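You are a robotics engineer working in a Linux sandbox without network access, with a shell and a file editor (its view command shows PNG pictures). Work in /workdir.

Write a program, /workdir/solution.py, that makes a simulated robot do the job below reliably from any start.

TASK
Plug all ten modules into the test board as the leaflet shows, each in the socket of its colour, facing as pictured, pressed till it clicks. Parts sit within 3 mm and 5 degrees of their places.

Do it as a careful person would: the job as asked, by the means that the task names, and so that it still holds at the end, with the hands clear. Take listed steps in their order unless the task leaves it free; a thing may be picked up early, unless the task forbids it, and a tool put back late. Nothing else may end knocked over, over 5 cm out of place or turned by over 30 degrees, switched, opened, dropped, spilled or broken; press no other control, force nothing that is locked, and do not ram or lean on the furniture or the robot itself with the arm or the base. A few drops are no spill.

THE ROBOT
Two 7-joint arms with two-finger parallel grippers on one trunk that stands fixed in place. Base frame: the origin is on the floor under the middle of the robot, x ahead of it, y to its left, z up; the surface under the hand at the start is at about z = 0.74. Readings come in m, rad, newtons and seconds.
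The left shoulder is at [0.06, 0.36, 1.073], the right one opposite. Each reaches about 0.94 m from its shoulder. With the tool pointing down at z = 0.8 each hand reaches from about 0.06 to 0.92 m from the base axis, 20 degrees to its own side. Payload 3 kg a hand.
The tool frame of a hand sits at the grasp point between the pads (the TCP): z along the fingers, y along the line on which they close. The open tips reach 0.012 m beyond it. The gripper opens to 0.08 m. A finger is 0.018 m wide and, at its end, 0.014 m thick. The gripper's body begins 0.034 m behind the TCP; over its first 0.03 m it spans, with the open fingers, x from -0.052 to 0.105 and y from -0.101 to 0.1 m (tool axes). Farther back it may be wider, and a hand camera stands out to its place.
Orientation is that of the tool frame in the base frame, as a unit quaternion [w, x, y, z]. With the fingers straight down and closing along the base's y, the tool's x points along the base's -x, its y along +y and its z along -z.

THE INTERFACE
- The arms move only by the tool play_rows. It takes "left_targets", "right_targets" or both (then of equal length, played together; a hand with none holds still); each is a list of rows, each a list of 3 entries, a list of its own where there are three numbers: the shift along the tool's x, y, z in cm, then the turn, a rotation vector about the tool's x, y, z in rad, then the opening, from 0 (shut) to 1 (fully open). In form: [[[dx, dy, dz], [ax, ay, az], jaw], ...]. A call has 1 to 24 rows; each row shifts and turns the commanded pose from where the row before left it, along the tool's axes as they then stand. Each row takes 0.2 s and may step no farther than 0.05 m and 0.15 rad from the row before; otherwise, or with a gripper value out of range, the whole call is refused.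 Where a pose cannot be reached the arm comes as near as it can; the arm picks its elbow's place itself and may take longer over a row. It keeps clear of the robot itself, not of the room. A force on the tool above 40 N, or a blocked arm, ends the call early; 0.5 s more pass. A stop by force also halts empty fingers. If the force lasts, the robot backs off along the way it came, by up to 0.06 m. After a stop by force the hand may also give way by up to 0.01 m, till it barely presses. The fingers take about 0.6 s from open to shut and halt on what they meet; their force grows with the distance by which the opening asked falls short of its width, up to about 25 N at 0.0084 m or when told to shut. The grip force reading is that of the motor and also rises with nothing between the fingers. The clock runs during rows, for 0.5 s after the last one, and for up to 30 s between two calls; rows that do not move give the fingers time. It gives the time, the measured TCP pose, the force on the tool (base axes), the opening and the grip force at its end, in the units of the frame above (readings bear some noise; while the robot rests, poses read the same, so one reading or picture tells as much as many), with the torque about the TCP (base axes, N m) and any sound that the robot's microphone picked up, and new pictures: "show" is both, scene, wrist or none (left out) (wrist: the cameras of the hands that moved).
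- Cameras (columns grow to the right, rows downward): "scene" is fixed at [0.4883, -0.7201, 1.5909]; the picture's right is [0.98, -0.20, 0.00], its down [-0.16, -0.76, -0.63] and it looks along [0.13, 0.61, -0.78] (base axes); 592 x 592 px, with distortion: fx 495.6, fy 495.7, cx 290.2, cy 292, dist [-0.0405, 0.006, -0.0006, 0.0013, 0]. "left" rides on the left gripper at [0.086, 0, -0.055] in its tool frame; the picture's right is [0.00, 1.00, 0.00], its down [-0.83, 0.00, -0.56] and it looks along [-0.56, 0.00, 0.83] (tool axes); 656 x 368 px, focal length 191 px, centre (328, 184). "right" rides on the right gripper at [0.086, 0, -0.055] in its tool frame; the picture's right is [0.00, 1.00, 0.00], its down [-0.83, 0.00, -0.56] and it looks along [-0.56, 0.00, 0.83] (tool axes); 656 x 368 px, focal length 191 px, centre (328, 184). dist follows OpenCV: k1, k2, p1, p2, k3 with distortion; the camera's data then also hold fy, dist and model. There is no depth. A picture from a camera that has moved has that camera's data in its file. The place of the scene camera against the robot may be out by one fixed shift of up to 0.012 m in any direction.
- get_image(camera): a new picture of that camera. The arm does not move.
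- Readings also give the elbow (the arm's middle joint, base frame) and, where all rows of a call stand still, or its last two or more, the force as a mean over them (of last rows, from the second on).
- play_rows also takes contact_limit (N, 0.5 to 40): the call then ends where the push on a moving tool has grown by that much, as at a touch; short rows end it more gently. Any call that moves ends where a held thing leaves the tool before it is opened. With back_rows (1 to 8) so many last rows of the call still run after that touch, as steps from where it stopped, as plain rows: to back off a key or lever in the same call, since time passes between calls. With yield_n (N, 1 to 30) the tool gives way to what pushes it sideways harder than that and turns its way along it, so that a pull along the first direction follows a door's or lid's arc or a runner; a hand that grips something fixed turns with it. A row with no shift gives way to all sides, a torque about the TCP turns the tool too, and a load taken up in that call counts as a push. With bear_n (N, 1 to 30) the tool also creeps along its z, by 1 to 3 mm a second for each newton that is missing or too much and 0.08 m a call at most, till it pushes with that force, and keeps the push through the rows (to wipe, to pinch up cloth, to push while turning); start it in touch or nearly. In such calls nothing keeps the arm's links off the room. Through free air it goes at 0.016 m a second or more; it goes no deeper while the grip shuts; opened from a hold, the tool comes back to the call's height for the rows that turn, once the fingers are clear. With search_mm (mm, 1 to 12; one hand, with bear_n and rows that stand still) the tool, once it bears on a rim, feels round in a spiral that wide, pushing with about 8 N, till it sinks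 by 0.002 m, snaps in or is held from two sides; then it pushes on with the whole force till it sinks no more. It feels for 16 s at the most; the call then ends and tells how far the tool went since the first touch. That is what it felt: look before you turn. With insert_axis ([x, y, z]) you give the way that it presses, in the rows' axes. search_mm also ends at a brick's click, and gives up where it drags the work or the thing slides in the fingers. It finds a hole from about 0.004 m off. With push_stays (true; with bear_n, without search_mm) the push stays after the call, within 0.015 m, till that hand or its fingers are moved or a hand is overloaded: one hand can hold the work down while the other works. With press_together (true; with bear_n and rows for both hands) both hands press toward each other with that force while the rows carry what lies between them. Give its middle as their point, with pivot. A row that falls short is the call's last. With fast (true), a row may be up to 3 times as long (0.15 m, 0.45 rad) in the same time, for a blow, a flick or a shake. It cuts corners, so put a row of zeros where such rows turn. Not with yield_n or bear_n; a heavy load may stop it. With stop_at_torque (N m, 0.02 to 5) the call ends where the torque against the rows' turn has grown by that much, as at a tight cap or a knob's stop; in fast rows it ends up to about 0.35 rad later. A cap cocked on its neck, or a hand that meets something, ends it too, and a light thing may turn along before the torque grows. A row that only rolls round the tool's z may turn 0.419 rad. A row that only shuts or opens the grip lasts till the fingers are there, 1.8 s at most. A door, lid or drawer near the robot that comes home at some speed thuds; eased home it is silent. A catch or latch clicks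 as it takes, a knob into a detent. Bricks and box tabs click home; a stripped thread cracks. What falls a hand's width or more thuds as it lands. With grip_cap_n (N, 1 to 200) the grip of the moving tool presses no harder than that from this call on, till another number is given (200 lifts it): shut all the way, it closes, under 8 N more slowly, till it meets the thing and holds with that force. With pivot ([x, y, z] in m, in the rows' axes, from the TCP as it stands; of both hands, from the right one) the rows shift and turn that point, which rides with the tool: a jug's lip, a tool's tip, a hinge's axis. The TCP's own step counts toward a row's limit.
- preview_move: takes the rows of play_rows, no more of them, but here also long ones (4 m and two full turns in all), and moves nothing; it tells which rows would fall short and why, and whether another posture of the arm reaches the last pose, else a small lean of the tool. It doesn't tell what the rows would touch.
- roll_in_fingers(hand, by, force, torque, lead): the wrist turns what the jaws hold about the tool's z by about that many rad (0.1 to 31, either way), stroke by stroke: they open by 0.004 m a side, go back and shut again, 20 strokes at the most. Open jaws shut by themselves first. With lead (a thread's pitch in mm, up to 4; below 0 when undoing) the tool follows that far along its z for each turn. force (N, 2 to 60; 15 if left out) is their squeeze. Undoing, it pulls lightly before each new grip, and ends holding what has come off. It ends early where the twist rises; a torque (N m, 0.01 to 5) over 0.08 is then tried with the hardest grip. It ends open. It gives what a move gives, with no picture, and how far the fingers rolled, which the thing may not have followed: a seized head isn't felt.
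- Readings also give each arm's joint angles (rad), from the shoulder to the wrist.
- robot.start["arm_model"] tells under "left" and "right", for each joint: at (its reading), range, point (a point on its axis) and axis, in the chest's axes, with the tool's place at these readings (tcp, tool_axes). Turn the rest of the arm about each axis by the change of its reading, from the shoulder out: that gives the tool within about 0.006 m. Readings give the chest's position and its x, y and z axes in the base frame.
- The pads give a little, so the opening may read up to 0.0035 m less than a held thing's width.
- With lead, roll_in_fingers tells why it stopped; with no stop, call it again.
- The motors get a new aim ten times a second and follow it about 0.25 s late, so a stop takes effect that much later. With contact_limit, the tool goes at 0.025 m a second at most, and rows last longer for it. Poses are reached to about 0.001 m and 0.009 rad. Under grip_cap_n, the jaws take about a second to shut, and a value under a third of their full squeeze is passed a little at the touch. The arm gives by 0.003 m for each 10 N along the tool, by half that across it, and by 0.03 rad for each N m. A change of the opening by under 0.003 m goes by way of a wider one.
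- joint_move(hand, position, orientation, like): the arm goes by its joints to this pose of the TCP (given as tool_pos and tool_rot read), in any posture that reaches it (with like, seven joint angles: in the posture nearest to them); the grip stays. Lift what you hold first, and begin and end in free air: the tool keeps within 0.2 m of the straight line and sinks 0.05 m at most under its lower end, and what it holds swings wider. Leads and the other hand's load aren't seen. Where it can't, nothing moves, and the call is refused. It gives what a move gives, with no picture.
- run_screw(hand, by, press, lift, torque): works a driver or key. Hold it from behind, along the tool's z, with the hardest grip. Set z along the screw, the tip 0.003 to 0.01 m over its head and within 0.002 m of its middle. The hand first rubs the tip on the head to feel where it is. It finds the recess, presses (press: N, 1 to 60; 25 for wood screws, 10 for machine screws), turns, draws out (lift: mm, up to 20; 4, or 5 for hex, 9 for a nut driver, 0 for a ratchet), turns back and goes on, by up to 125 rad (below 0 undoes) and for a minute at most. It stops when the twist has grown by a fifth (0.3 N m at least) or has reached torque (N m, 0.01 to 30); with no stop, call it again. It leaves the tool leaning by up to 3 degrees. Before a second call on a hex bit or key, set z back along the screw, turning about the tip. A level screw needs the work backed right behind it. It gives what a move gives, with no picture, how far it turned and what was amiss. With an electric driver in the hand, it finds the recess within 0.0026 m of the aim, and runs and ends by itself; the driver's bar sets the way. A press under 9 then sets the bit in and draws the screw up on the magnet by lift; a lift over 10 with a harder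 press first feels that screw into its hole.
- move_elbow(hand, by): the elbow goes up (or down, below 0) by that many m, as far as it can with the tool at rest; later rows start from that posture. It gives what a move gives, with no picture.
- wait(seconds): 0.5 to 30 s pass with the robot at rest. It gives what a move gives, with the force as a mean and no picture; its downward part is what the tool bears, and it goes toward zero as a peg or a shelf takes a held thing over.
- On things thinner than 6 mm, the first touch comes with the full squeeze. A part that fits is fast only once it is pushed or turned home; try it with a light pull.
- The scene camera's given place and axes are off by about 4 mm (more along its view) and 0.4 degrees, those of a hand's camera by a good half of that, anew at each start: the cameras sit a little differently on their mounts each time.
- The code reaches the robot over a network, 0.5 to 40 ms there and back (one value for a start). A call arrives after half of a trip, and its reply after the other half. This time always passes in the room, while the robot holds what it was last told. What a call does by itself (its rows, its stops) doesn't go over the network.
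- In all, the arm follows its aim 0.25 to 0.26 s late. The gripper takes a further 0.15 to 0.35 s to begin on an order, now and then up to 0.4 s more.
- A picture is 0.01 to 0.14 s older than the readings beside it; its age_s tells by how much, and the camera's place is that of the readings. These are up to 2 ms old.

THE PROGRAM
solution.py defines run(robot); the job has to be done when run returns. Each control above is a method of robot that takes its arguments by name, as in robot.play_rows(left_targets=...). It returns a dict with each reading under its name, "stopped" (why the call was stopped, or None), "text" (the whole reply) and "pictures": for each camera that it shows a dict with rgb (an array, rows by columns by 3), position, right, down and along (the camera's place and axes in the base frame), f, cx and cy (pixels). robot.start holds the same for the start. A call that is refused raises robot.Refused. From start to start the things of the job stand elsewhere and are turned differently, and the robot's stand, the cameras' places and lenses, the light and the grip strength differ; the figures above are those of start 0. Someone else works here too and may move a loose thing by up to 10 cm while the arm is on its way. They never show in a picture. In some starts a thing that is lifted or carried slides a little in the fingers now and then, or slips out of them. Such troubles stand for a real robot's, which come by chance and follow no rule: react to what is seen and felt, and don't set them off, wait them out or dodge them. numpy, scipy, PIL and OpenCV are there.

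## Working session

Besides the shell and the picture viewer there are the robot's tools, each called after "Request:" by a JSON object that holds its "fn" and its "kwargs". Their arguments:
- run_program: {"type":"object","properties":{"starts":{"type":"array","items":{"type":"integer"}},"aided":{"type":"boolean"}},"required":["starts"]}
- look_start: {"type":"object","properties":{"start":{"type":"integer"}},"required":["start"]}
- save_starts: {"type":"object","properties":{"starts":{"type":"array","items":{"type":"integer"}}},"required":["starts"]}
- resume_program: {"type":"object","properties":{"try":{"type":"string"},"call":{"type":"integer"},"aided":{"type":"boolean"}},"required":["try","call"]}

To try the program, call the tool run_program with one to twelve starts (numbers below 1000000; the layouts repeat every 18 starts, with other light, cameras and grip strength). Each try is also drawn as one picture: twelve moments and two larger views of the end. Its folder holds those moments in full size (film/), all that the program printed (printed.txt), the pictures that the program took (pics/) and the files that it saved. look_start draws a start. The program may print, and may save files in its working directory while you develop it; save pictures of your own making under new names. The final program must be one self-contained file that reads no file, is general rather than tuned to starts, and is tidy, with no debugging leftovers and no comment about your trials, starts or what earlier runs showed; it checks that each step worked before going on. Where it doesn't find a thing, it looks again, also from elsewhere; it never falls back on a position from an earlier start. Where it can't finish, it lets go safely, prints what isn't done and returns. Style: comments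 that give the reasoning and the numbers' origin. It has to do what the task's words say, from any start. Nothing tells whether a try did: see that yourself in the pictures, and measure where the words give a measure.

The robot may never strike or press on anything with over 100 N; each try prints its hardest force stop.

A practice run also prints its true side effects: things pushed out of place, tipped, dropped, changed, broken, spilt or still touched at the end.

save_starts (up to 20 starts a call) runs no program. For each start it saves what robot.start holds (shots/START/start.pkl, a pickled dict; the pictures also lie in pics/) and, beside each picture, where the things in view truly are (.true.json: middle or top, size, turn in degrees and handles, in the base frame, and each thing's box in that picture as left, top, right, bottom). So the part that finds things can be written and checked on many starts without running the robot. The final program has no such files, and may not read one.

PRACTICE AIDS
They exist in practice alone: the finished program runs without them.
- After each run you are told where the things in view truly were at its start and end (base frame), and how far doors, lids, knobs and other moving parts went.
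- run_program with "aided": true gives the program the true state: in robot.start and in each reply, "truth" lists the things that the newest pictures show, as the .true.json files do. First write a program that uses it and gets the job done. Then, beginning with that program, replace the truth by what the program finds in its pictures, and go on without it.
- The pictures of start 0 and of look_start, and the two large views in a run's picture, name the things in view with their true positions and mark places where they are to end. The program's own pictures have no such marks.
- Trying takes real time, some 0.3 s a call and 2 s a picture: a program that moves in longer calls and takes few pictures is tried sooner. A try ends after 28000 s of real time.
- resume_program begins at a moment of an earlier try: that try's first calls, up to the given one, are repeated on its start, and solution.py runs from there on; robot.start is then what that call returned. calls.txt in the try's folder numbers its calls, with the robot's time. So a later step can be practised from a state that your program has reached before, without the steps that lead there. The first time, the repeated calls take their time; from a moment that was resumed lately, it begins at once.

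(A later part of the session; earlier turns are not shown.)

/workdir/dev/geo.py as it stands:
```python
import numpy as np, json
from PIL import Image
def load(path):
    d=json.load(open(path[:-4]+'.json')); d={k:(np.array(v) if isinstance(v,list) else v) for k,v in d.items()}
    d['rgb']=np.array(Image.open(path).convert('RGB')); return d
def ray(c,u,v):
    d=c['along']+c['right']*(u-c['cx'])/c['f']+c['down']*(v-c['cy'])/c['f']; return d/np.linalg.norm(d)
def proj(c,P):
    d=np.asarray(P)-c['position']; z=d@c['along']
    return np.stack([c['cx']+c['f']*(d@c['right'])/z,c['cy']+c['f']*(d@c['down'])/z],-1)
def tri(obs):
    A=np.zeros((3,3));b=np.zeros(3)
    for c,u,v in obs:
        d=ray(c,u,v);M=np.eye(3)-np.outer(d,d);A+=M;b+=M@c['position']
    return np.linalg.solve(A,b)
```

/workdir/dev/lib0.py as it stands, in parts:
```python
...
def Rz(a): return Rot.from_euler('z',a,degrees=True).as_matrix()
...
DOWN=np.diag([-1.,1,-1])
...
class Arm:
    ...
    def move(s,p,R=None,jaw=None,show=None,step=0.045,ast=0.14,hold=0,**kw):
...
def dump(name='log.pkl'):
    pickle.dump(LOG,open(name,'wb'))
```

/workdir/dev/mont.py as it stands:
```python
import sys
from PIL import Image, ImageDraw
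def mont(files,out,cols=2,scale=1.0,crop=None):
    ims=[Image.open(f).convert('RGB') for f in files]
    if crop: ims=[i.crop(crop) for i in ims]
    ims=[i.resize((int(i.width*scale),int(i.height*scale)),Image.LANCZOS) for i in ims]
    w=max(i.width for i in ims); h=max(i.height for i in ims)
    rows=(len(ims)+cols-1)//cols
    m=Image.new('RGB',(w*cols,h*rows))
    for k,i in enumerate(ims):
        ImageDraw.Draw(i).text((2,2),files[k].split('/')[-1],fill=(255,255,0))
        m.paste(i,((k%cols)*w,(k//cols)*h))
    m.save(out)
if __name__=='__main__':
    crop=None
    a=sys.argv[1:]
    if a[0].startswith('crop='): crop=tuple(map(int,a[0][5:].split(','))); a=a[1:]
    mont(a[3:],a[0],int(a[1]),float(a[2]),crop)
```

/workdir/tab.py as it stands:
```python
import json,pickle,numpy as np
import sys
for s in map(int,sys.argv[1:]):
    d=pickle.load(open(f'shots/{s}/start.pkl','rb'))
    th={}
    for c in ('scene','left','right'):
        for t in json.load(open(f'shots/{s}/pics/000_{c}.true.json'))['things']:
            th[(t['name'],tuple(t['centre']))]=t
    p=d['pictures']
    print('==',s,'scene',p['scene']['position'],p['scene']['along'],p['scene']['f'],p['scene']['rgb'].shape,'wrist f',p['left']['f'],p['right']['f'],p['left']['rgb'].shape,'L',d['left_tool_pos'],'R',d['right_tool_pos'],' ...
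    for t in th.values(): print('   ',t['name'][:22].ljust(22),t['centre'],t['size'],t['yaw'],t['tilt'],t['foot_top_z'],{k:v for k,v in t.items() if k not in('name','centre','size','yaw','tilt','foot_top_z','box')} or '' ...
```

View /workdir/v.png

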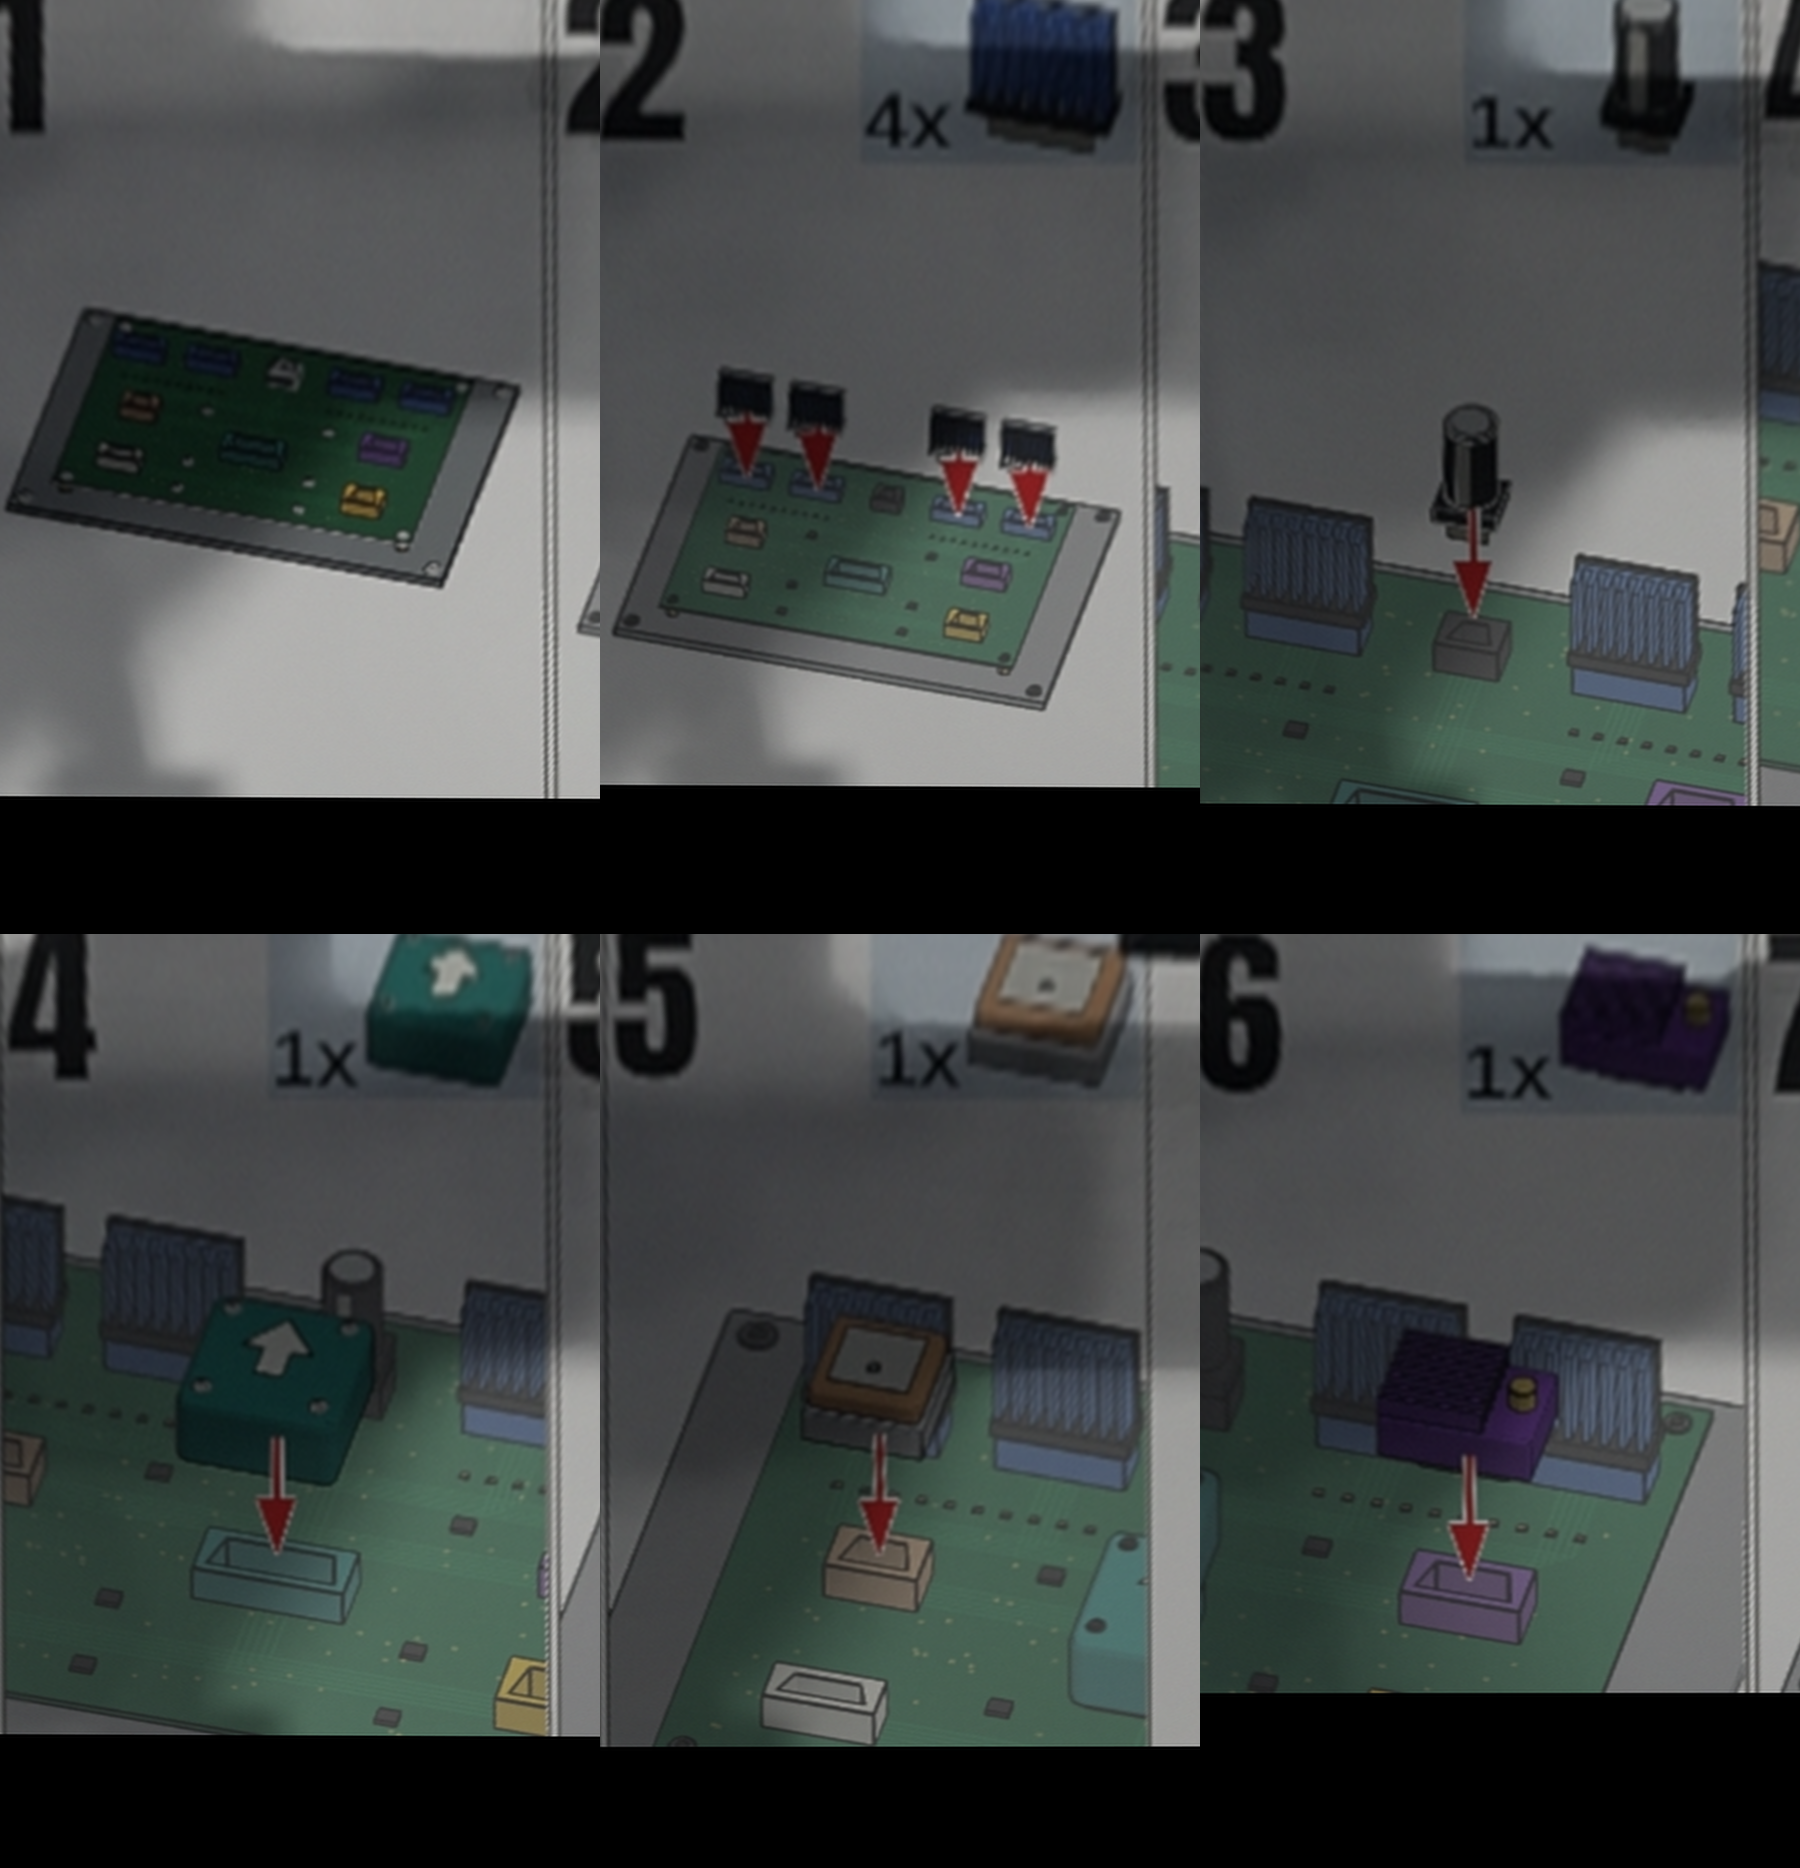

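View /workdir/v2.png

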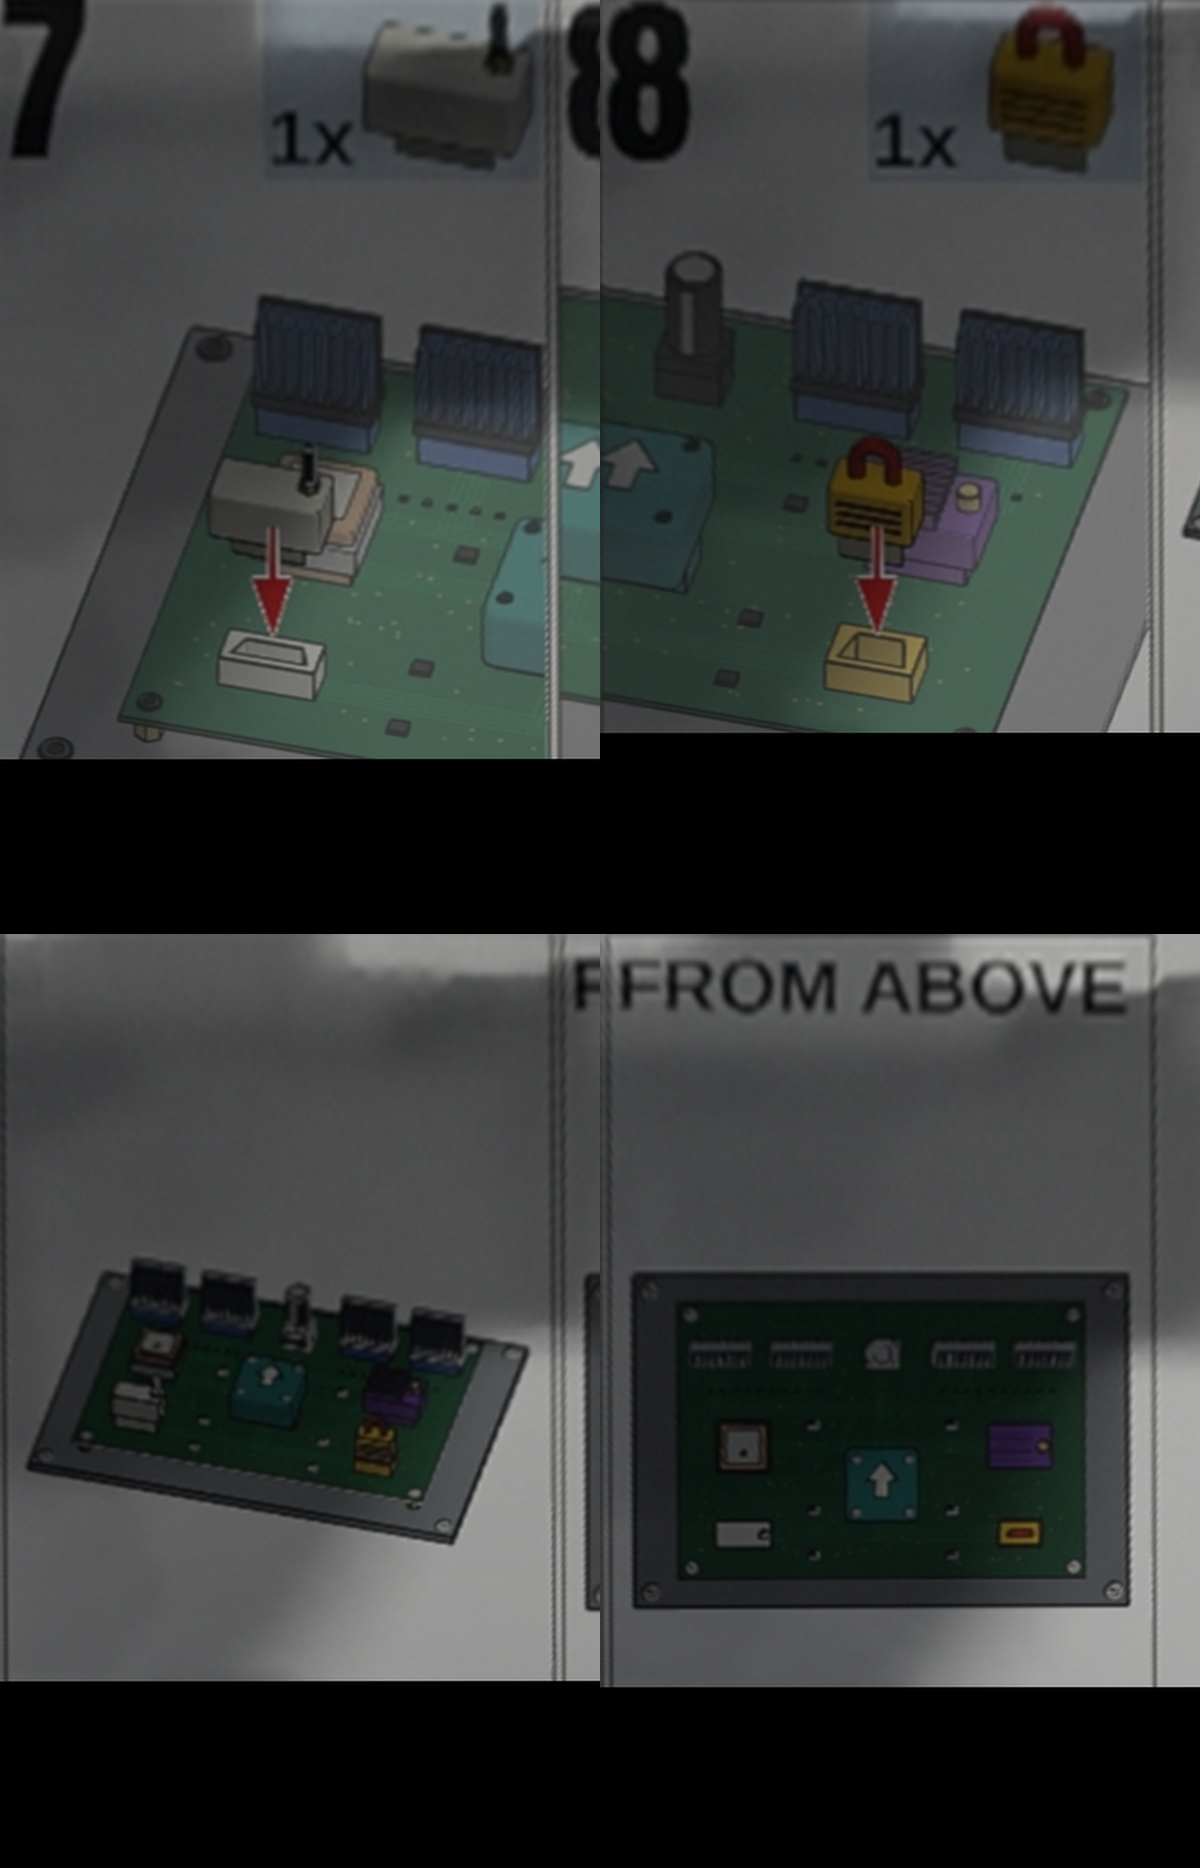

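```bash
cd /workdir
cat dev/lib0.py > solution.py; cat >> solution.py <<'E'
def run(robot):
    L=Arm(robot,'left'); R=Arm(robot,'right')
    R.move([0.45,-0.45,1.05],DOWN)
    def orbit(A,c,yaws,xt,z):
        for y in yaws:
            T=Rz(y)@DOWN
            A.move(np.array([c[0],c[1],z])-T[:,0]*xt,T,show='wrist',hold=1)
    ys=[90,45,0,-45,-90,-135,-180,-225]
    L.move([0.6,0.2,0.9],Rz(90)@DOWN)
    orbit(L,(0.665,0.15),ys,0.04,0.84)
    orbit(L,(0.665,0.15),ys[::-1][1::2],0.04,0.92)
    for k,c in enumerate([(0.506,0.357),(0.478,0.15),(0.567,0.153),(0.553,0.021),(0.478,0.028),(0.375,0.041)]):
        orbit(L,c,ys,0.045,0.795)
        orbit(L,c,ys[::-1],-0.02,0.795)
    L.move([0.5,0.4,1.0],DOWN)
    yr=[-y for y in ys]
    R.move([0.6,-0.2,0.9],Rz(-90)@DOWN)
    orbit(R,(0.741,-0.22),yr,0.045,0.80)
    orbit(R,(0.741,-0.22),yr[::-1],-0.02,0.80)
    orbit(R,(0.64,0.1),[-90,-45,0,45,90,135],0.04,0.84)
    dump()
E
```

```text
(no output)
```

Request:
{"fn": "run_program", "kwargs": {"starts": [11]}}

```text
start 11: the program ran to its end; ended at 261 s after 134 calls; force stops 0; side effects: none; picture: runs/006_start11/film.png
truly, at the start (base frame, m): blue speed module middle [0.766, 0.186, 0.746], turned 75.0 degrees; blue speed module middle [0.795, 0.3, 0.758], turned 144.0 degrees; blue speed module middle [0.786, 0.369, 0.758], turned -109.0 degrees; blue speed module middle [0.506, 0.357, 0.758], turned 90.0 degrees; teal flight module middle [0.478, 0.028, 0.754], turned 130.0 degrees; beige satellite module middle [0.375, 0.041, 0.751], turned -47.0 degrees; white radio module middle [0.567, 0.153, 0.758], turned -133.0 degrees; purple video module middle [0.553, 0.021, 0.752], turned -72.0 degrees; black filter module middle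 [0.741, -0.22, 0.764], turned 88.0 degrees; yellow power plug middle [0.478, 0.15, 0.758], turned -77.0 degrees; speed module holder middle [0.64, 0.377, 0.748], turned -90.0 degrees; module holder middle [0.694, -0.19, 0.748], turned -88.0 degrees; leaflet middle [0.945, 0.218, 0.873], turned -89.0 degrees
truly, at the end (base frame, m): blue speed module middle [0.766, 0.186, 0.746], turned 75.0 degrees; blue speed module middle [0.795, 0.3, 0.758], turned 144.0 degrees; blue speed module middle [0.786, 0.369, 0.758], turned -109.0 degrees; blue speed module middle [0.506, 0.357, 0.758], turned 90.0 degrees; teal flight module middle [0.478, 0.028, 0.754], turned 130.0 degrees; beige satellite module middle [0.375, 0.041, 0.751], turned -47.0 degrees; white radio module middle [0.567, 0.153, 0.758], turned -133.0 degrees; purple video module middle [0.553, 0.021, 0.752], turned -72.0 degrees; black filter module middle [0.741, -0.22, 0.764], turned 88.0 degrees; yellow power plug middle [0.478, 0.15, 0.758], turned -77.0 degrees; speed module holder middle [0.64, 0.377, 0.748], turned -90.0 degrees; leaflet middle [0.945, 0.218, 0.873], turned -89.0 degrees; module holder middle [0.694, -0.19, 0.748], turned -88.0 degrees
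 0.11 -0.08] t 233.9 F [0.7, -1.1, -0.4] w 0.0802 q [-0.597, 1.018, 0.901, 1.695, -0.972, 0.941, -3.225]
right move [ 0.7551 -0.2059  0.8   ] err mm [-1.2 -1.1 -2.4] deg [-0.04  0.11 -0.08] t 235.1 F [1.3, 0.3, -0.2] w 0.0802 q [-0.424, 1.124, 0.876, 1.44, -0.942, 1.03, -3.255]
right move [ 0.761 -0.22   0.8  ] err mm [-0.2 -0.4 -0.5] deg [-0.11  0.   -0.11] t 237.0 F [0.0, -0.6, 0.0] w 0.0802 q [-0.386, 1.077, 0.787, 1.429, -0.845, 0.991, -2.531]
right move [ 0.7551 -0.2341  0.8   ] err mm [-0.1 -0.5 -0.1] deg [ 0.04  0.11 -0.13] t 239.0 F [-0.5, -0.2, 0.2] w 0.0802 q [-0.346, 0.995, 0.672, 1.487, -0.714, 0.918, -1.805]
right move [ 0.741 -0.24   0.8  ] err mm [-1.5 -0.3 -0.1] deg [ 0.    0.16 -0.16] t 240.9 F [-0.7, -0.2, 0.5] w 0.0802 q [-0.298, 0.904, 0.567, 1.583, -0.602, 0.838, -1.059]
right move [ 0.7269 -0.2341  0.8   ] err mm [-0.6 -0.2 -0.2] deg [ 0.26 -0.02  0.03] t 242.9 F [-0.3, -0.4, -0.2] w 0.0802 q [-0.208, 0.829, 0.45, 1.656, -0.475, 0.766, -0.325]
right move [ 0.721 -0.22   0.8  ] err mm [-1.7 -0.4 -1. ] deg [ 0.   -0.34 -0.11] t 244.9 F [-0.1, -0.7, -0.1] w 0.0802 q [-0.058, 0.78, 0.297, 1.689, -0.319, 0.716, 0.401]
right move [ 0.7269 -0.2059  0.8   ] err mm [-0.9 -0.9 -0.3] deg [ 0.19  0.17 -0.03] t 246.8 F [-0.1, 0.6, -0.6] w 0.0802 q [0.08, 0.785, 0.166, 1.641, -0.173, 0.731, 1.112]
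right move [ 0.741 -0.2    0.8  ] err mm [-1.1  0.1 -0.3] deg [ 0.32  0.   -0.  ] t 248.8 F [-0.2, 0.2, 0.6] w 0.0802 q [0.223, 0.817, 0.009, 1.569, -0.002, 0.756, 1.803]
right move [0.64 0.06 0.84] err mm [-1.1 -0.3 -4.3] deg [0.32 0.   0.16] t 250.9 F [0.1, 0.7, -0.4] w 0.0802 q [0.88, 0.829, -0.316, 1.489, 0.309, 0.871, 2.028]
right move [0.6683 0.0717 0.84  ] err mm [ 0.   0.4 -1. ] deg [-0.11  0.04  0.08] t 252.9 F [-0.1, 0.3, 0.1] w 0.0802 q [0.738, 0.909, -0.171, 1.293, 0.164, 0.953, 1.321]
right move [0.68 0.1  0.84] err mm [ 0.6 -0.8  0.2] deg [-0.11 -0.11  0.11] t 254.8 F [-0.1, 0.9, 0.7] w 0.0802 q [0.656, 1.011, -0.03, 1.094, 0.026, 1.037, 0.627]
right move [0.6683 0.1283 0.84  ] err mm [ 0.7  0.  -0.5] deg [-0.04  0.11  0.03] t 256.8 F [0.2, -0.4, 0.2] w 0.0802 q [0.616, 1.059, 0.105, 1.009, -0.103, 1.079, -0.07]
right move [0.64 0.14 0.84] err mm [ 0.2 -0.7  0.2] deg [-0.24 -0.08  0.  ] t 258.7 F [0.7, -0.6, 0.0] w 0.0802 q [0.56, 0.993, 0.236, 1.148, -0.236, 1.025, -0.757]
right move [0.6117 0.1283 0.84  ] err mm [-1.8  0.4  0.1] deg [ 0.26  0.02 -0.03] t 260.7 F [-0.6, 0.1, -0.8] w 0.0802 q [0.447, 0.904, 0.38, 1.36, -0.363, 0.946, -1.45]
```

```bash
cd /workdir/dev; cat >> geo.py <<'E'
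import cv2
def lookat(cam,P,half=0.026,n=300,up=(0,0,1.),gamma=0.7,gain=None):
    P=np.array(P,float); d=P-cam['position']; dist=np.linalg.norm(d); d/=dist
    r=np.cross(d,up); r/=np.linalg.norm(r); dn=np.cross(d,r)
    a,b=np.meshgrid(np.linspace(-half,half,n),np.linspace(-half,half,n))
    Q=P+a[...,None]*r+b[...,None]*dn
    uv=proj(cam,Q).astype(np.float32)
    im=cv2.remap(cam['rgb'],uv[...,0]-.5,uv[...,1]-.5,cv2.INTER_CUBIC)
    im=(im/255.)**gamma
    if gain: im=im*gain
    return (np.clip(im,0,1)*255).astype(np.uint8)
def grid(ims,cols):
    ims=list(ims)
    while len(ims)%cols: ims.append(np.zeros_like(ims[0]))
    return np.vstack([np.hstack(ims[i:i+cols]) for i in range(0,len(ims),cols)])
E
cat > orb.py <<'E'
from geo import *
import pickle,sys
L=pickle.load(open('../runs/006_start11/log.pkl','rb'))
pics=[list(r['pictures'].values())[0] for r in L]
C=[(0.506,0.357,0.758),(0.478,0.15,0.758),(0.567,0.153,0.758),(0.553,0.021,0.752),(0.478,0.028,0.754),(0.375,0.041,0.751),(0.741,-0.22,0.764)]
if __name__=='__main__':
    ims=[]
    for k in map(int,sys.argv[1:]):
        ps=pics[12+16*k:28+16*k]
        ims+=[lookat(p,C[k],n=225,half=0.028,gain=1.3) for p in ps[:8]+ps[8:][::-1]]
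    Image.fromarray(grid(ims,8)).save('../v.png')
E
python3 orb.py 0 1 2 3; cp ../v.png ../v2.png; python3 orb.py 4 5 6
```

```text
(no output)
```

View /workdir/v2.png

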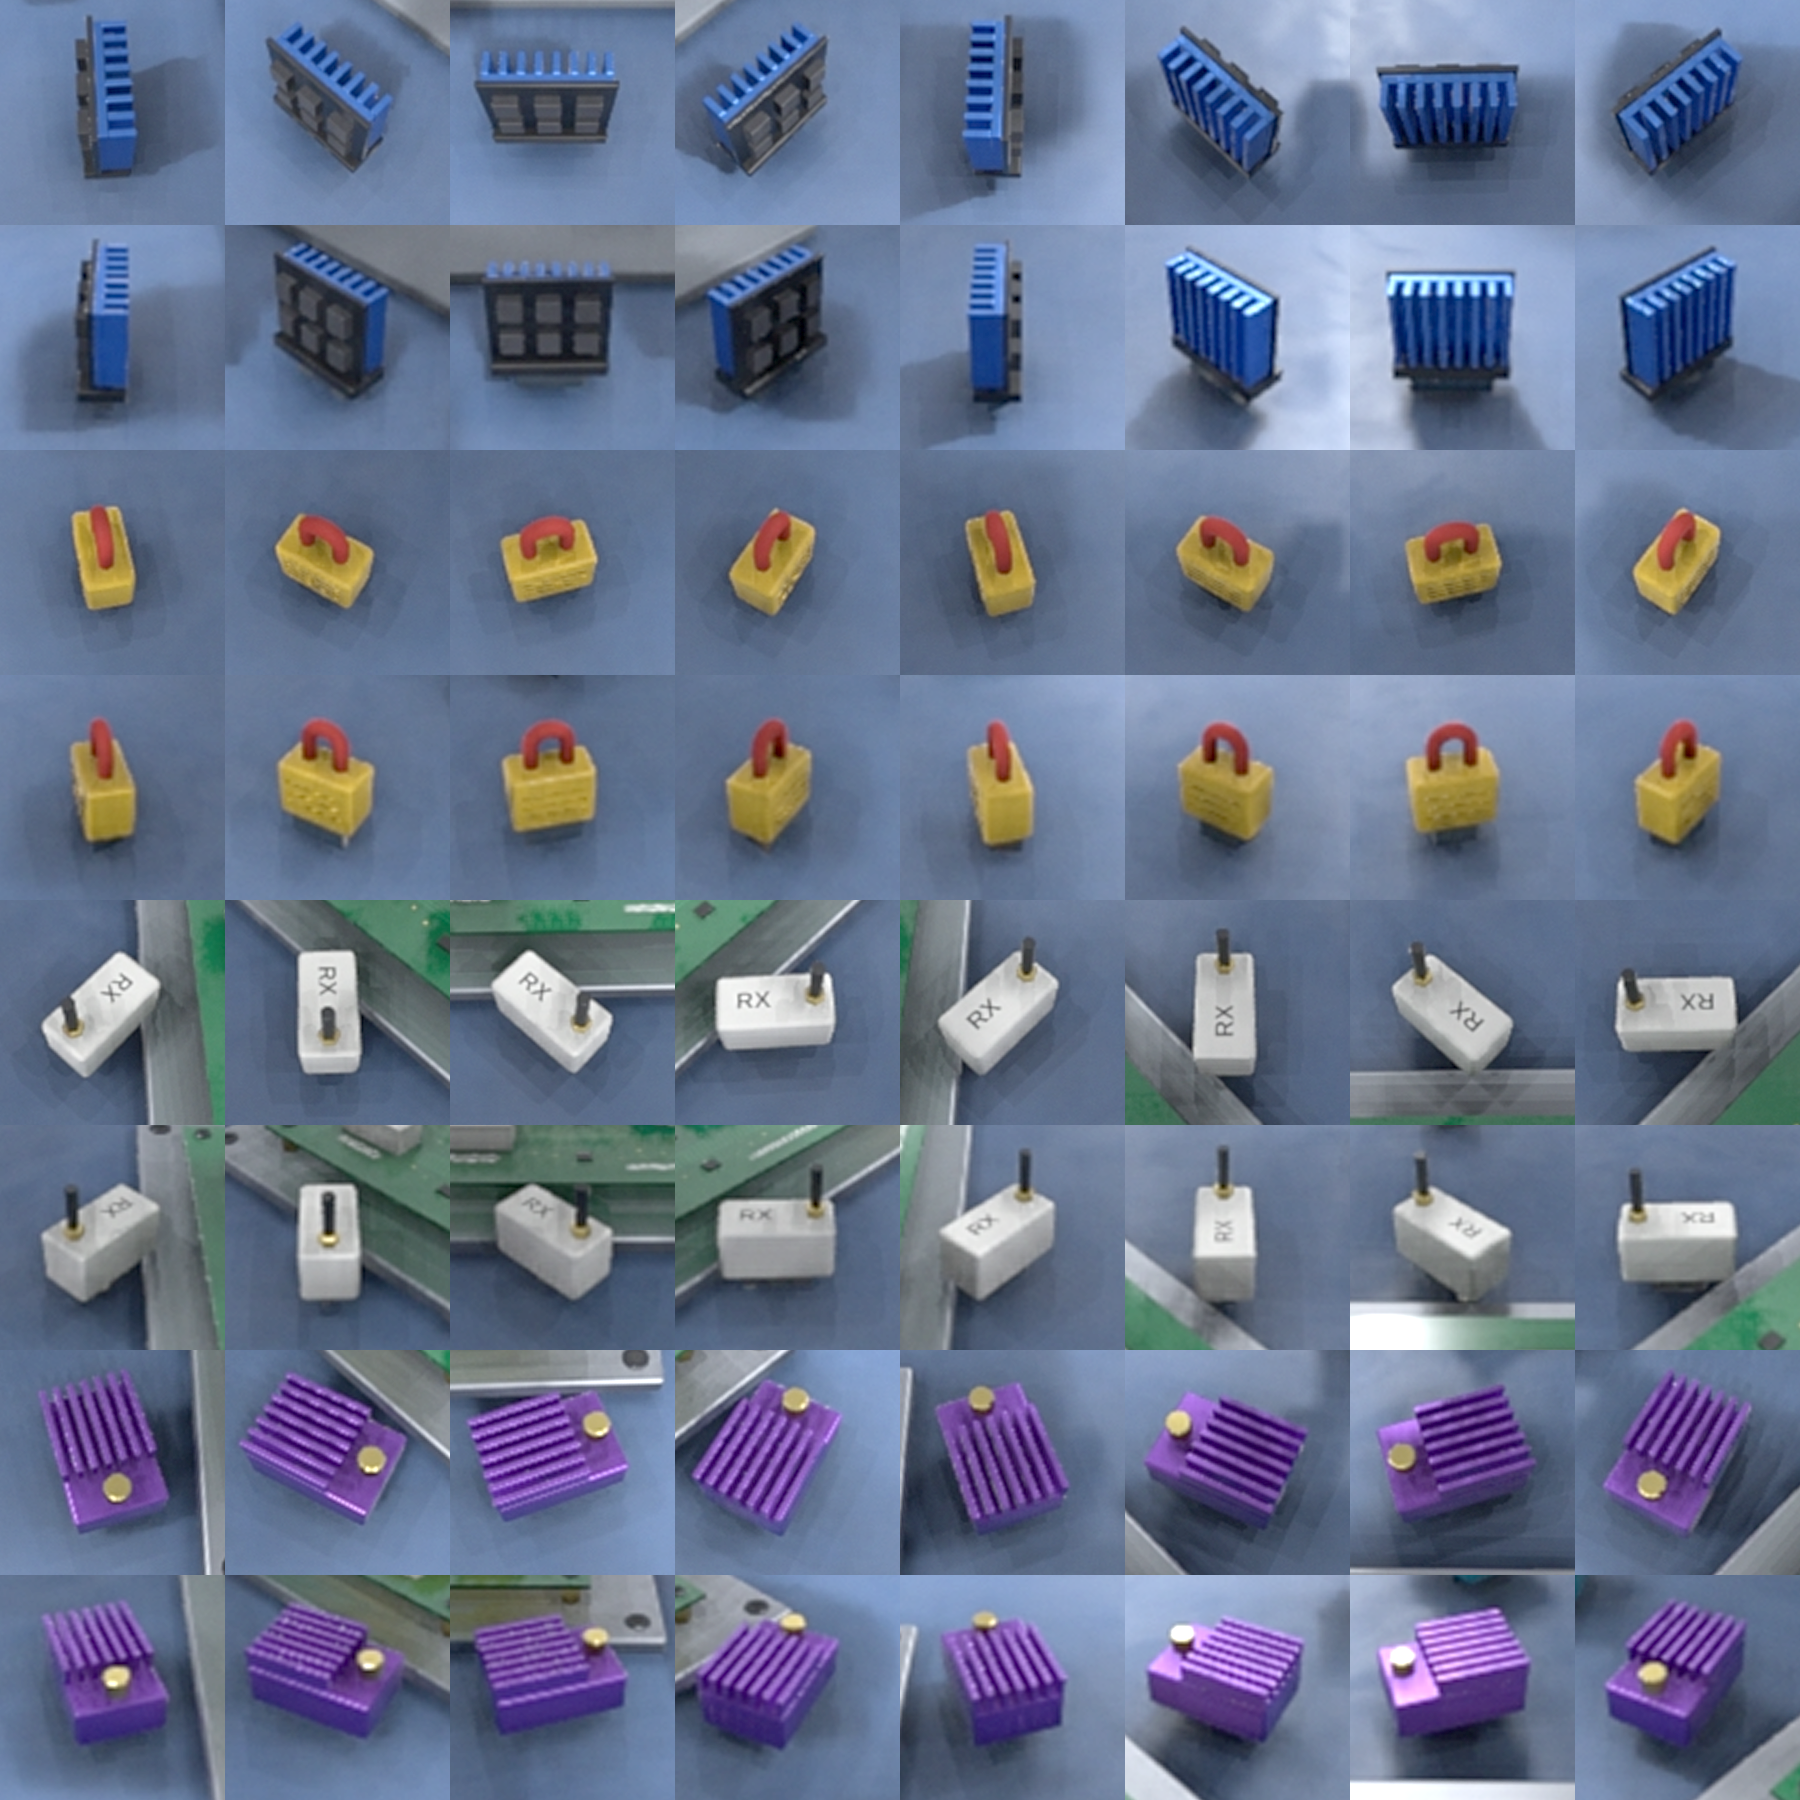

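View /workdir/v.png

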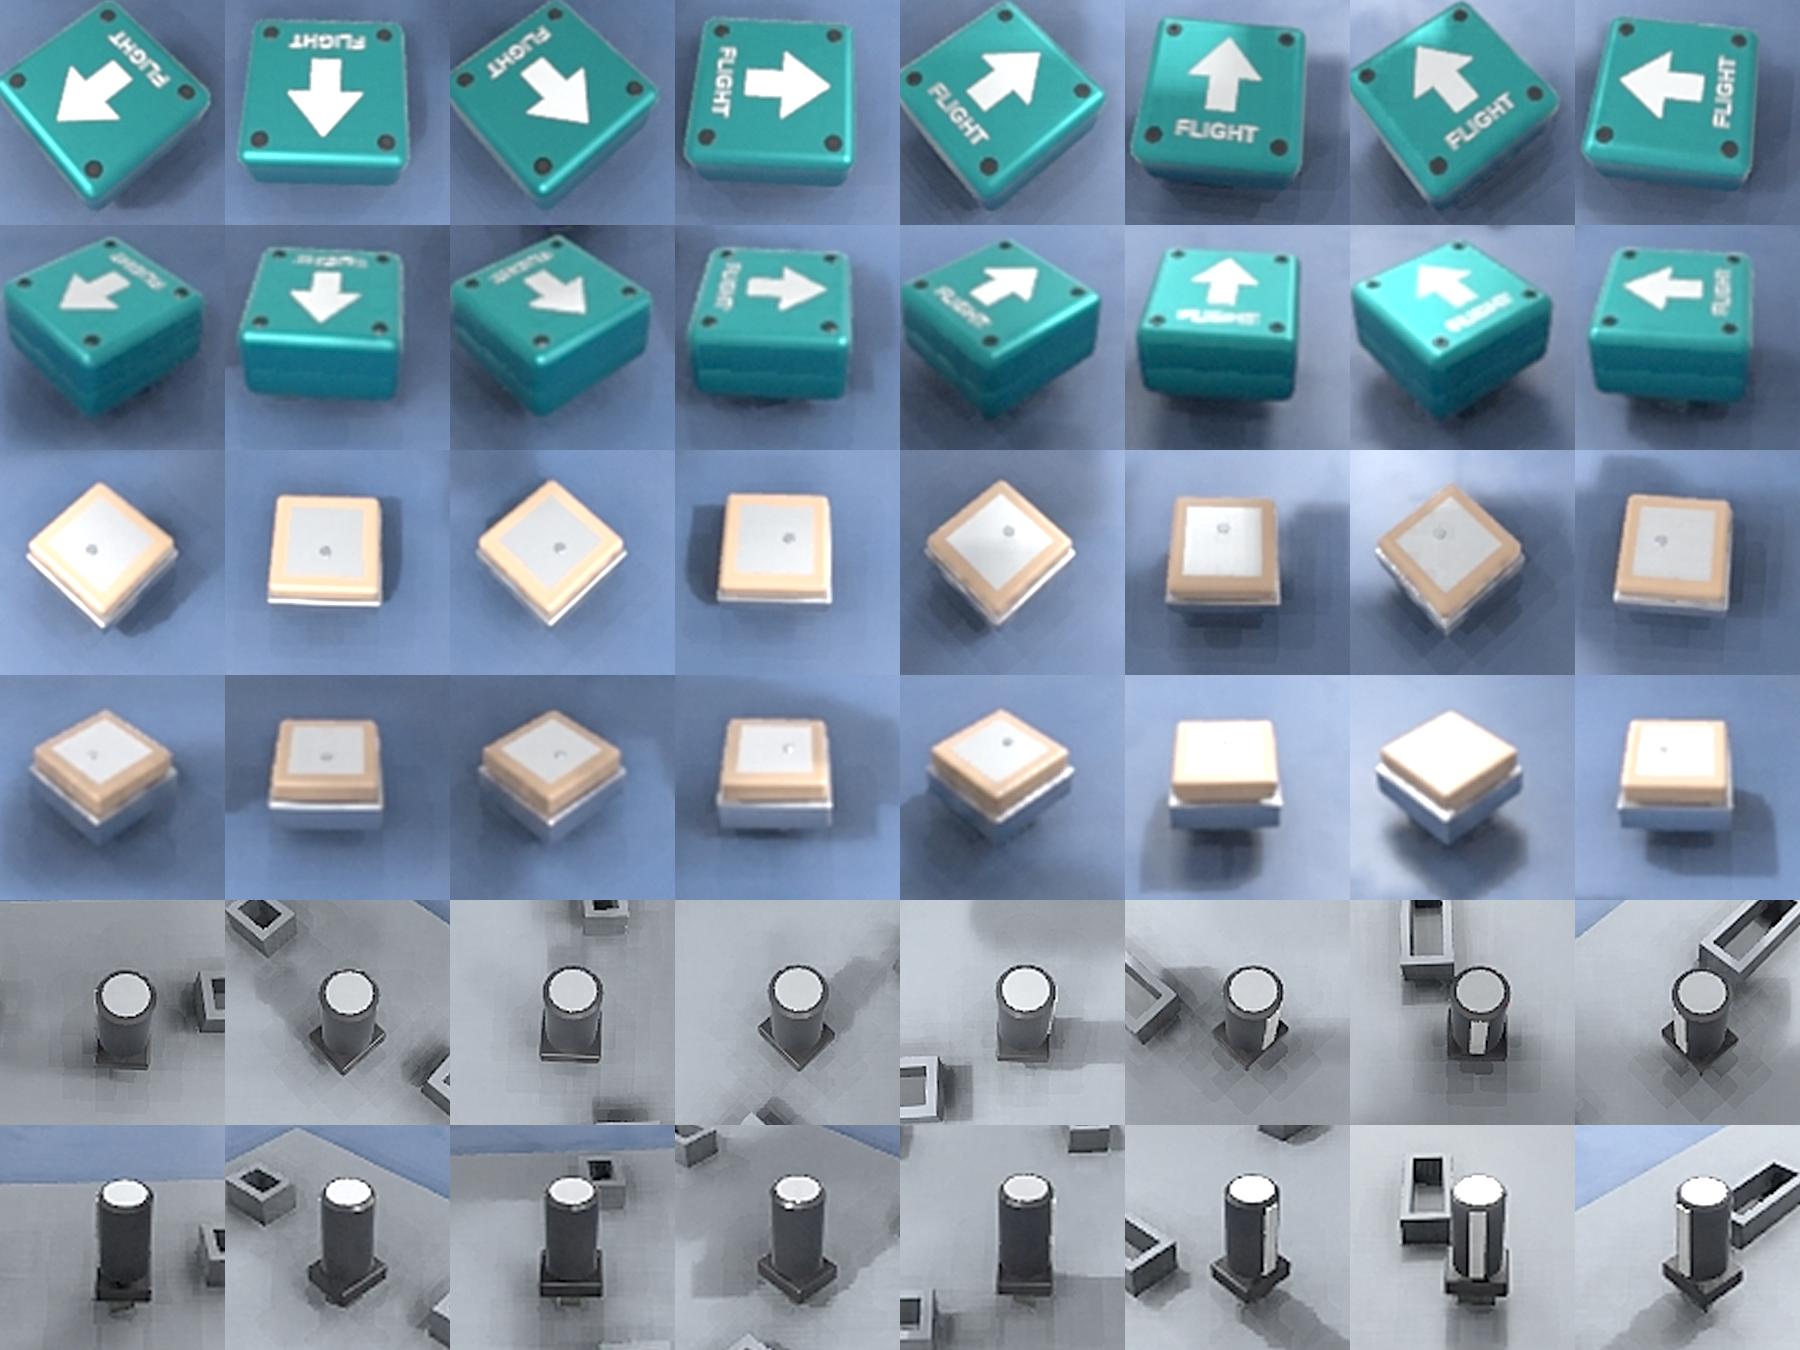

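```bash
cd /workdir/dev; cat > brd.py <<'E'
from orb import *
ims=[]
for i in (2,6):
    p=pics[i]
    im=cv2.resize(p['rgb'],None,fx=2.7,fy=2.7,interpolation=cv2.INTER_CUBIC)
    ims.append(im)
Image.fromarray(np.vstack(ims)).save('../v.png')
E
python3 brd.py
```

```text
(no output)
```

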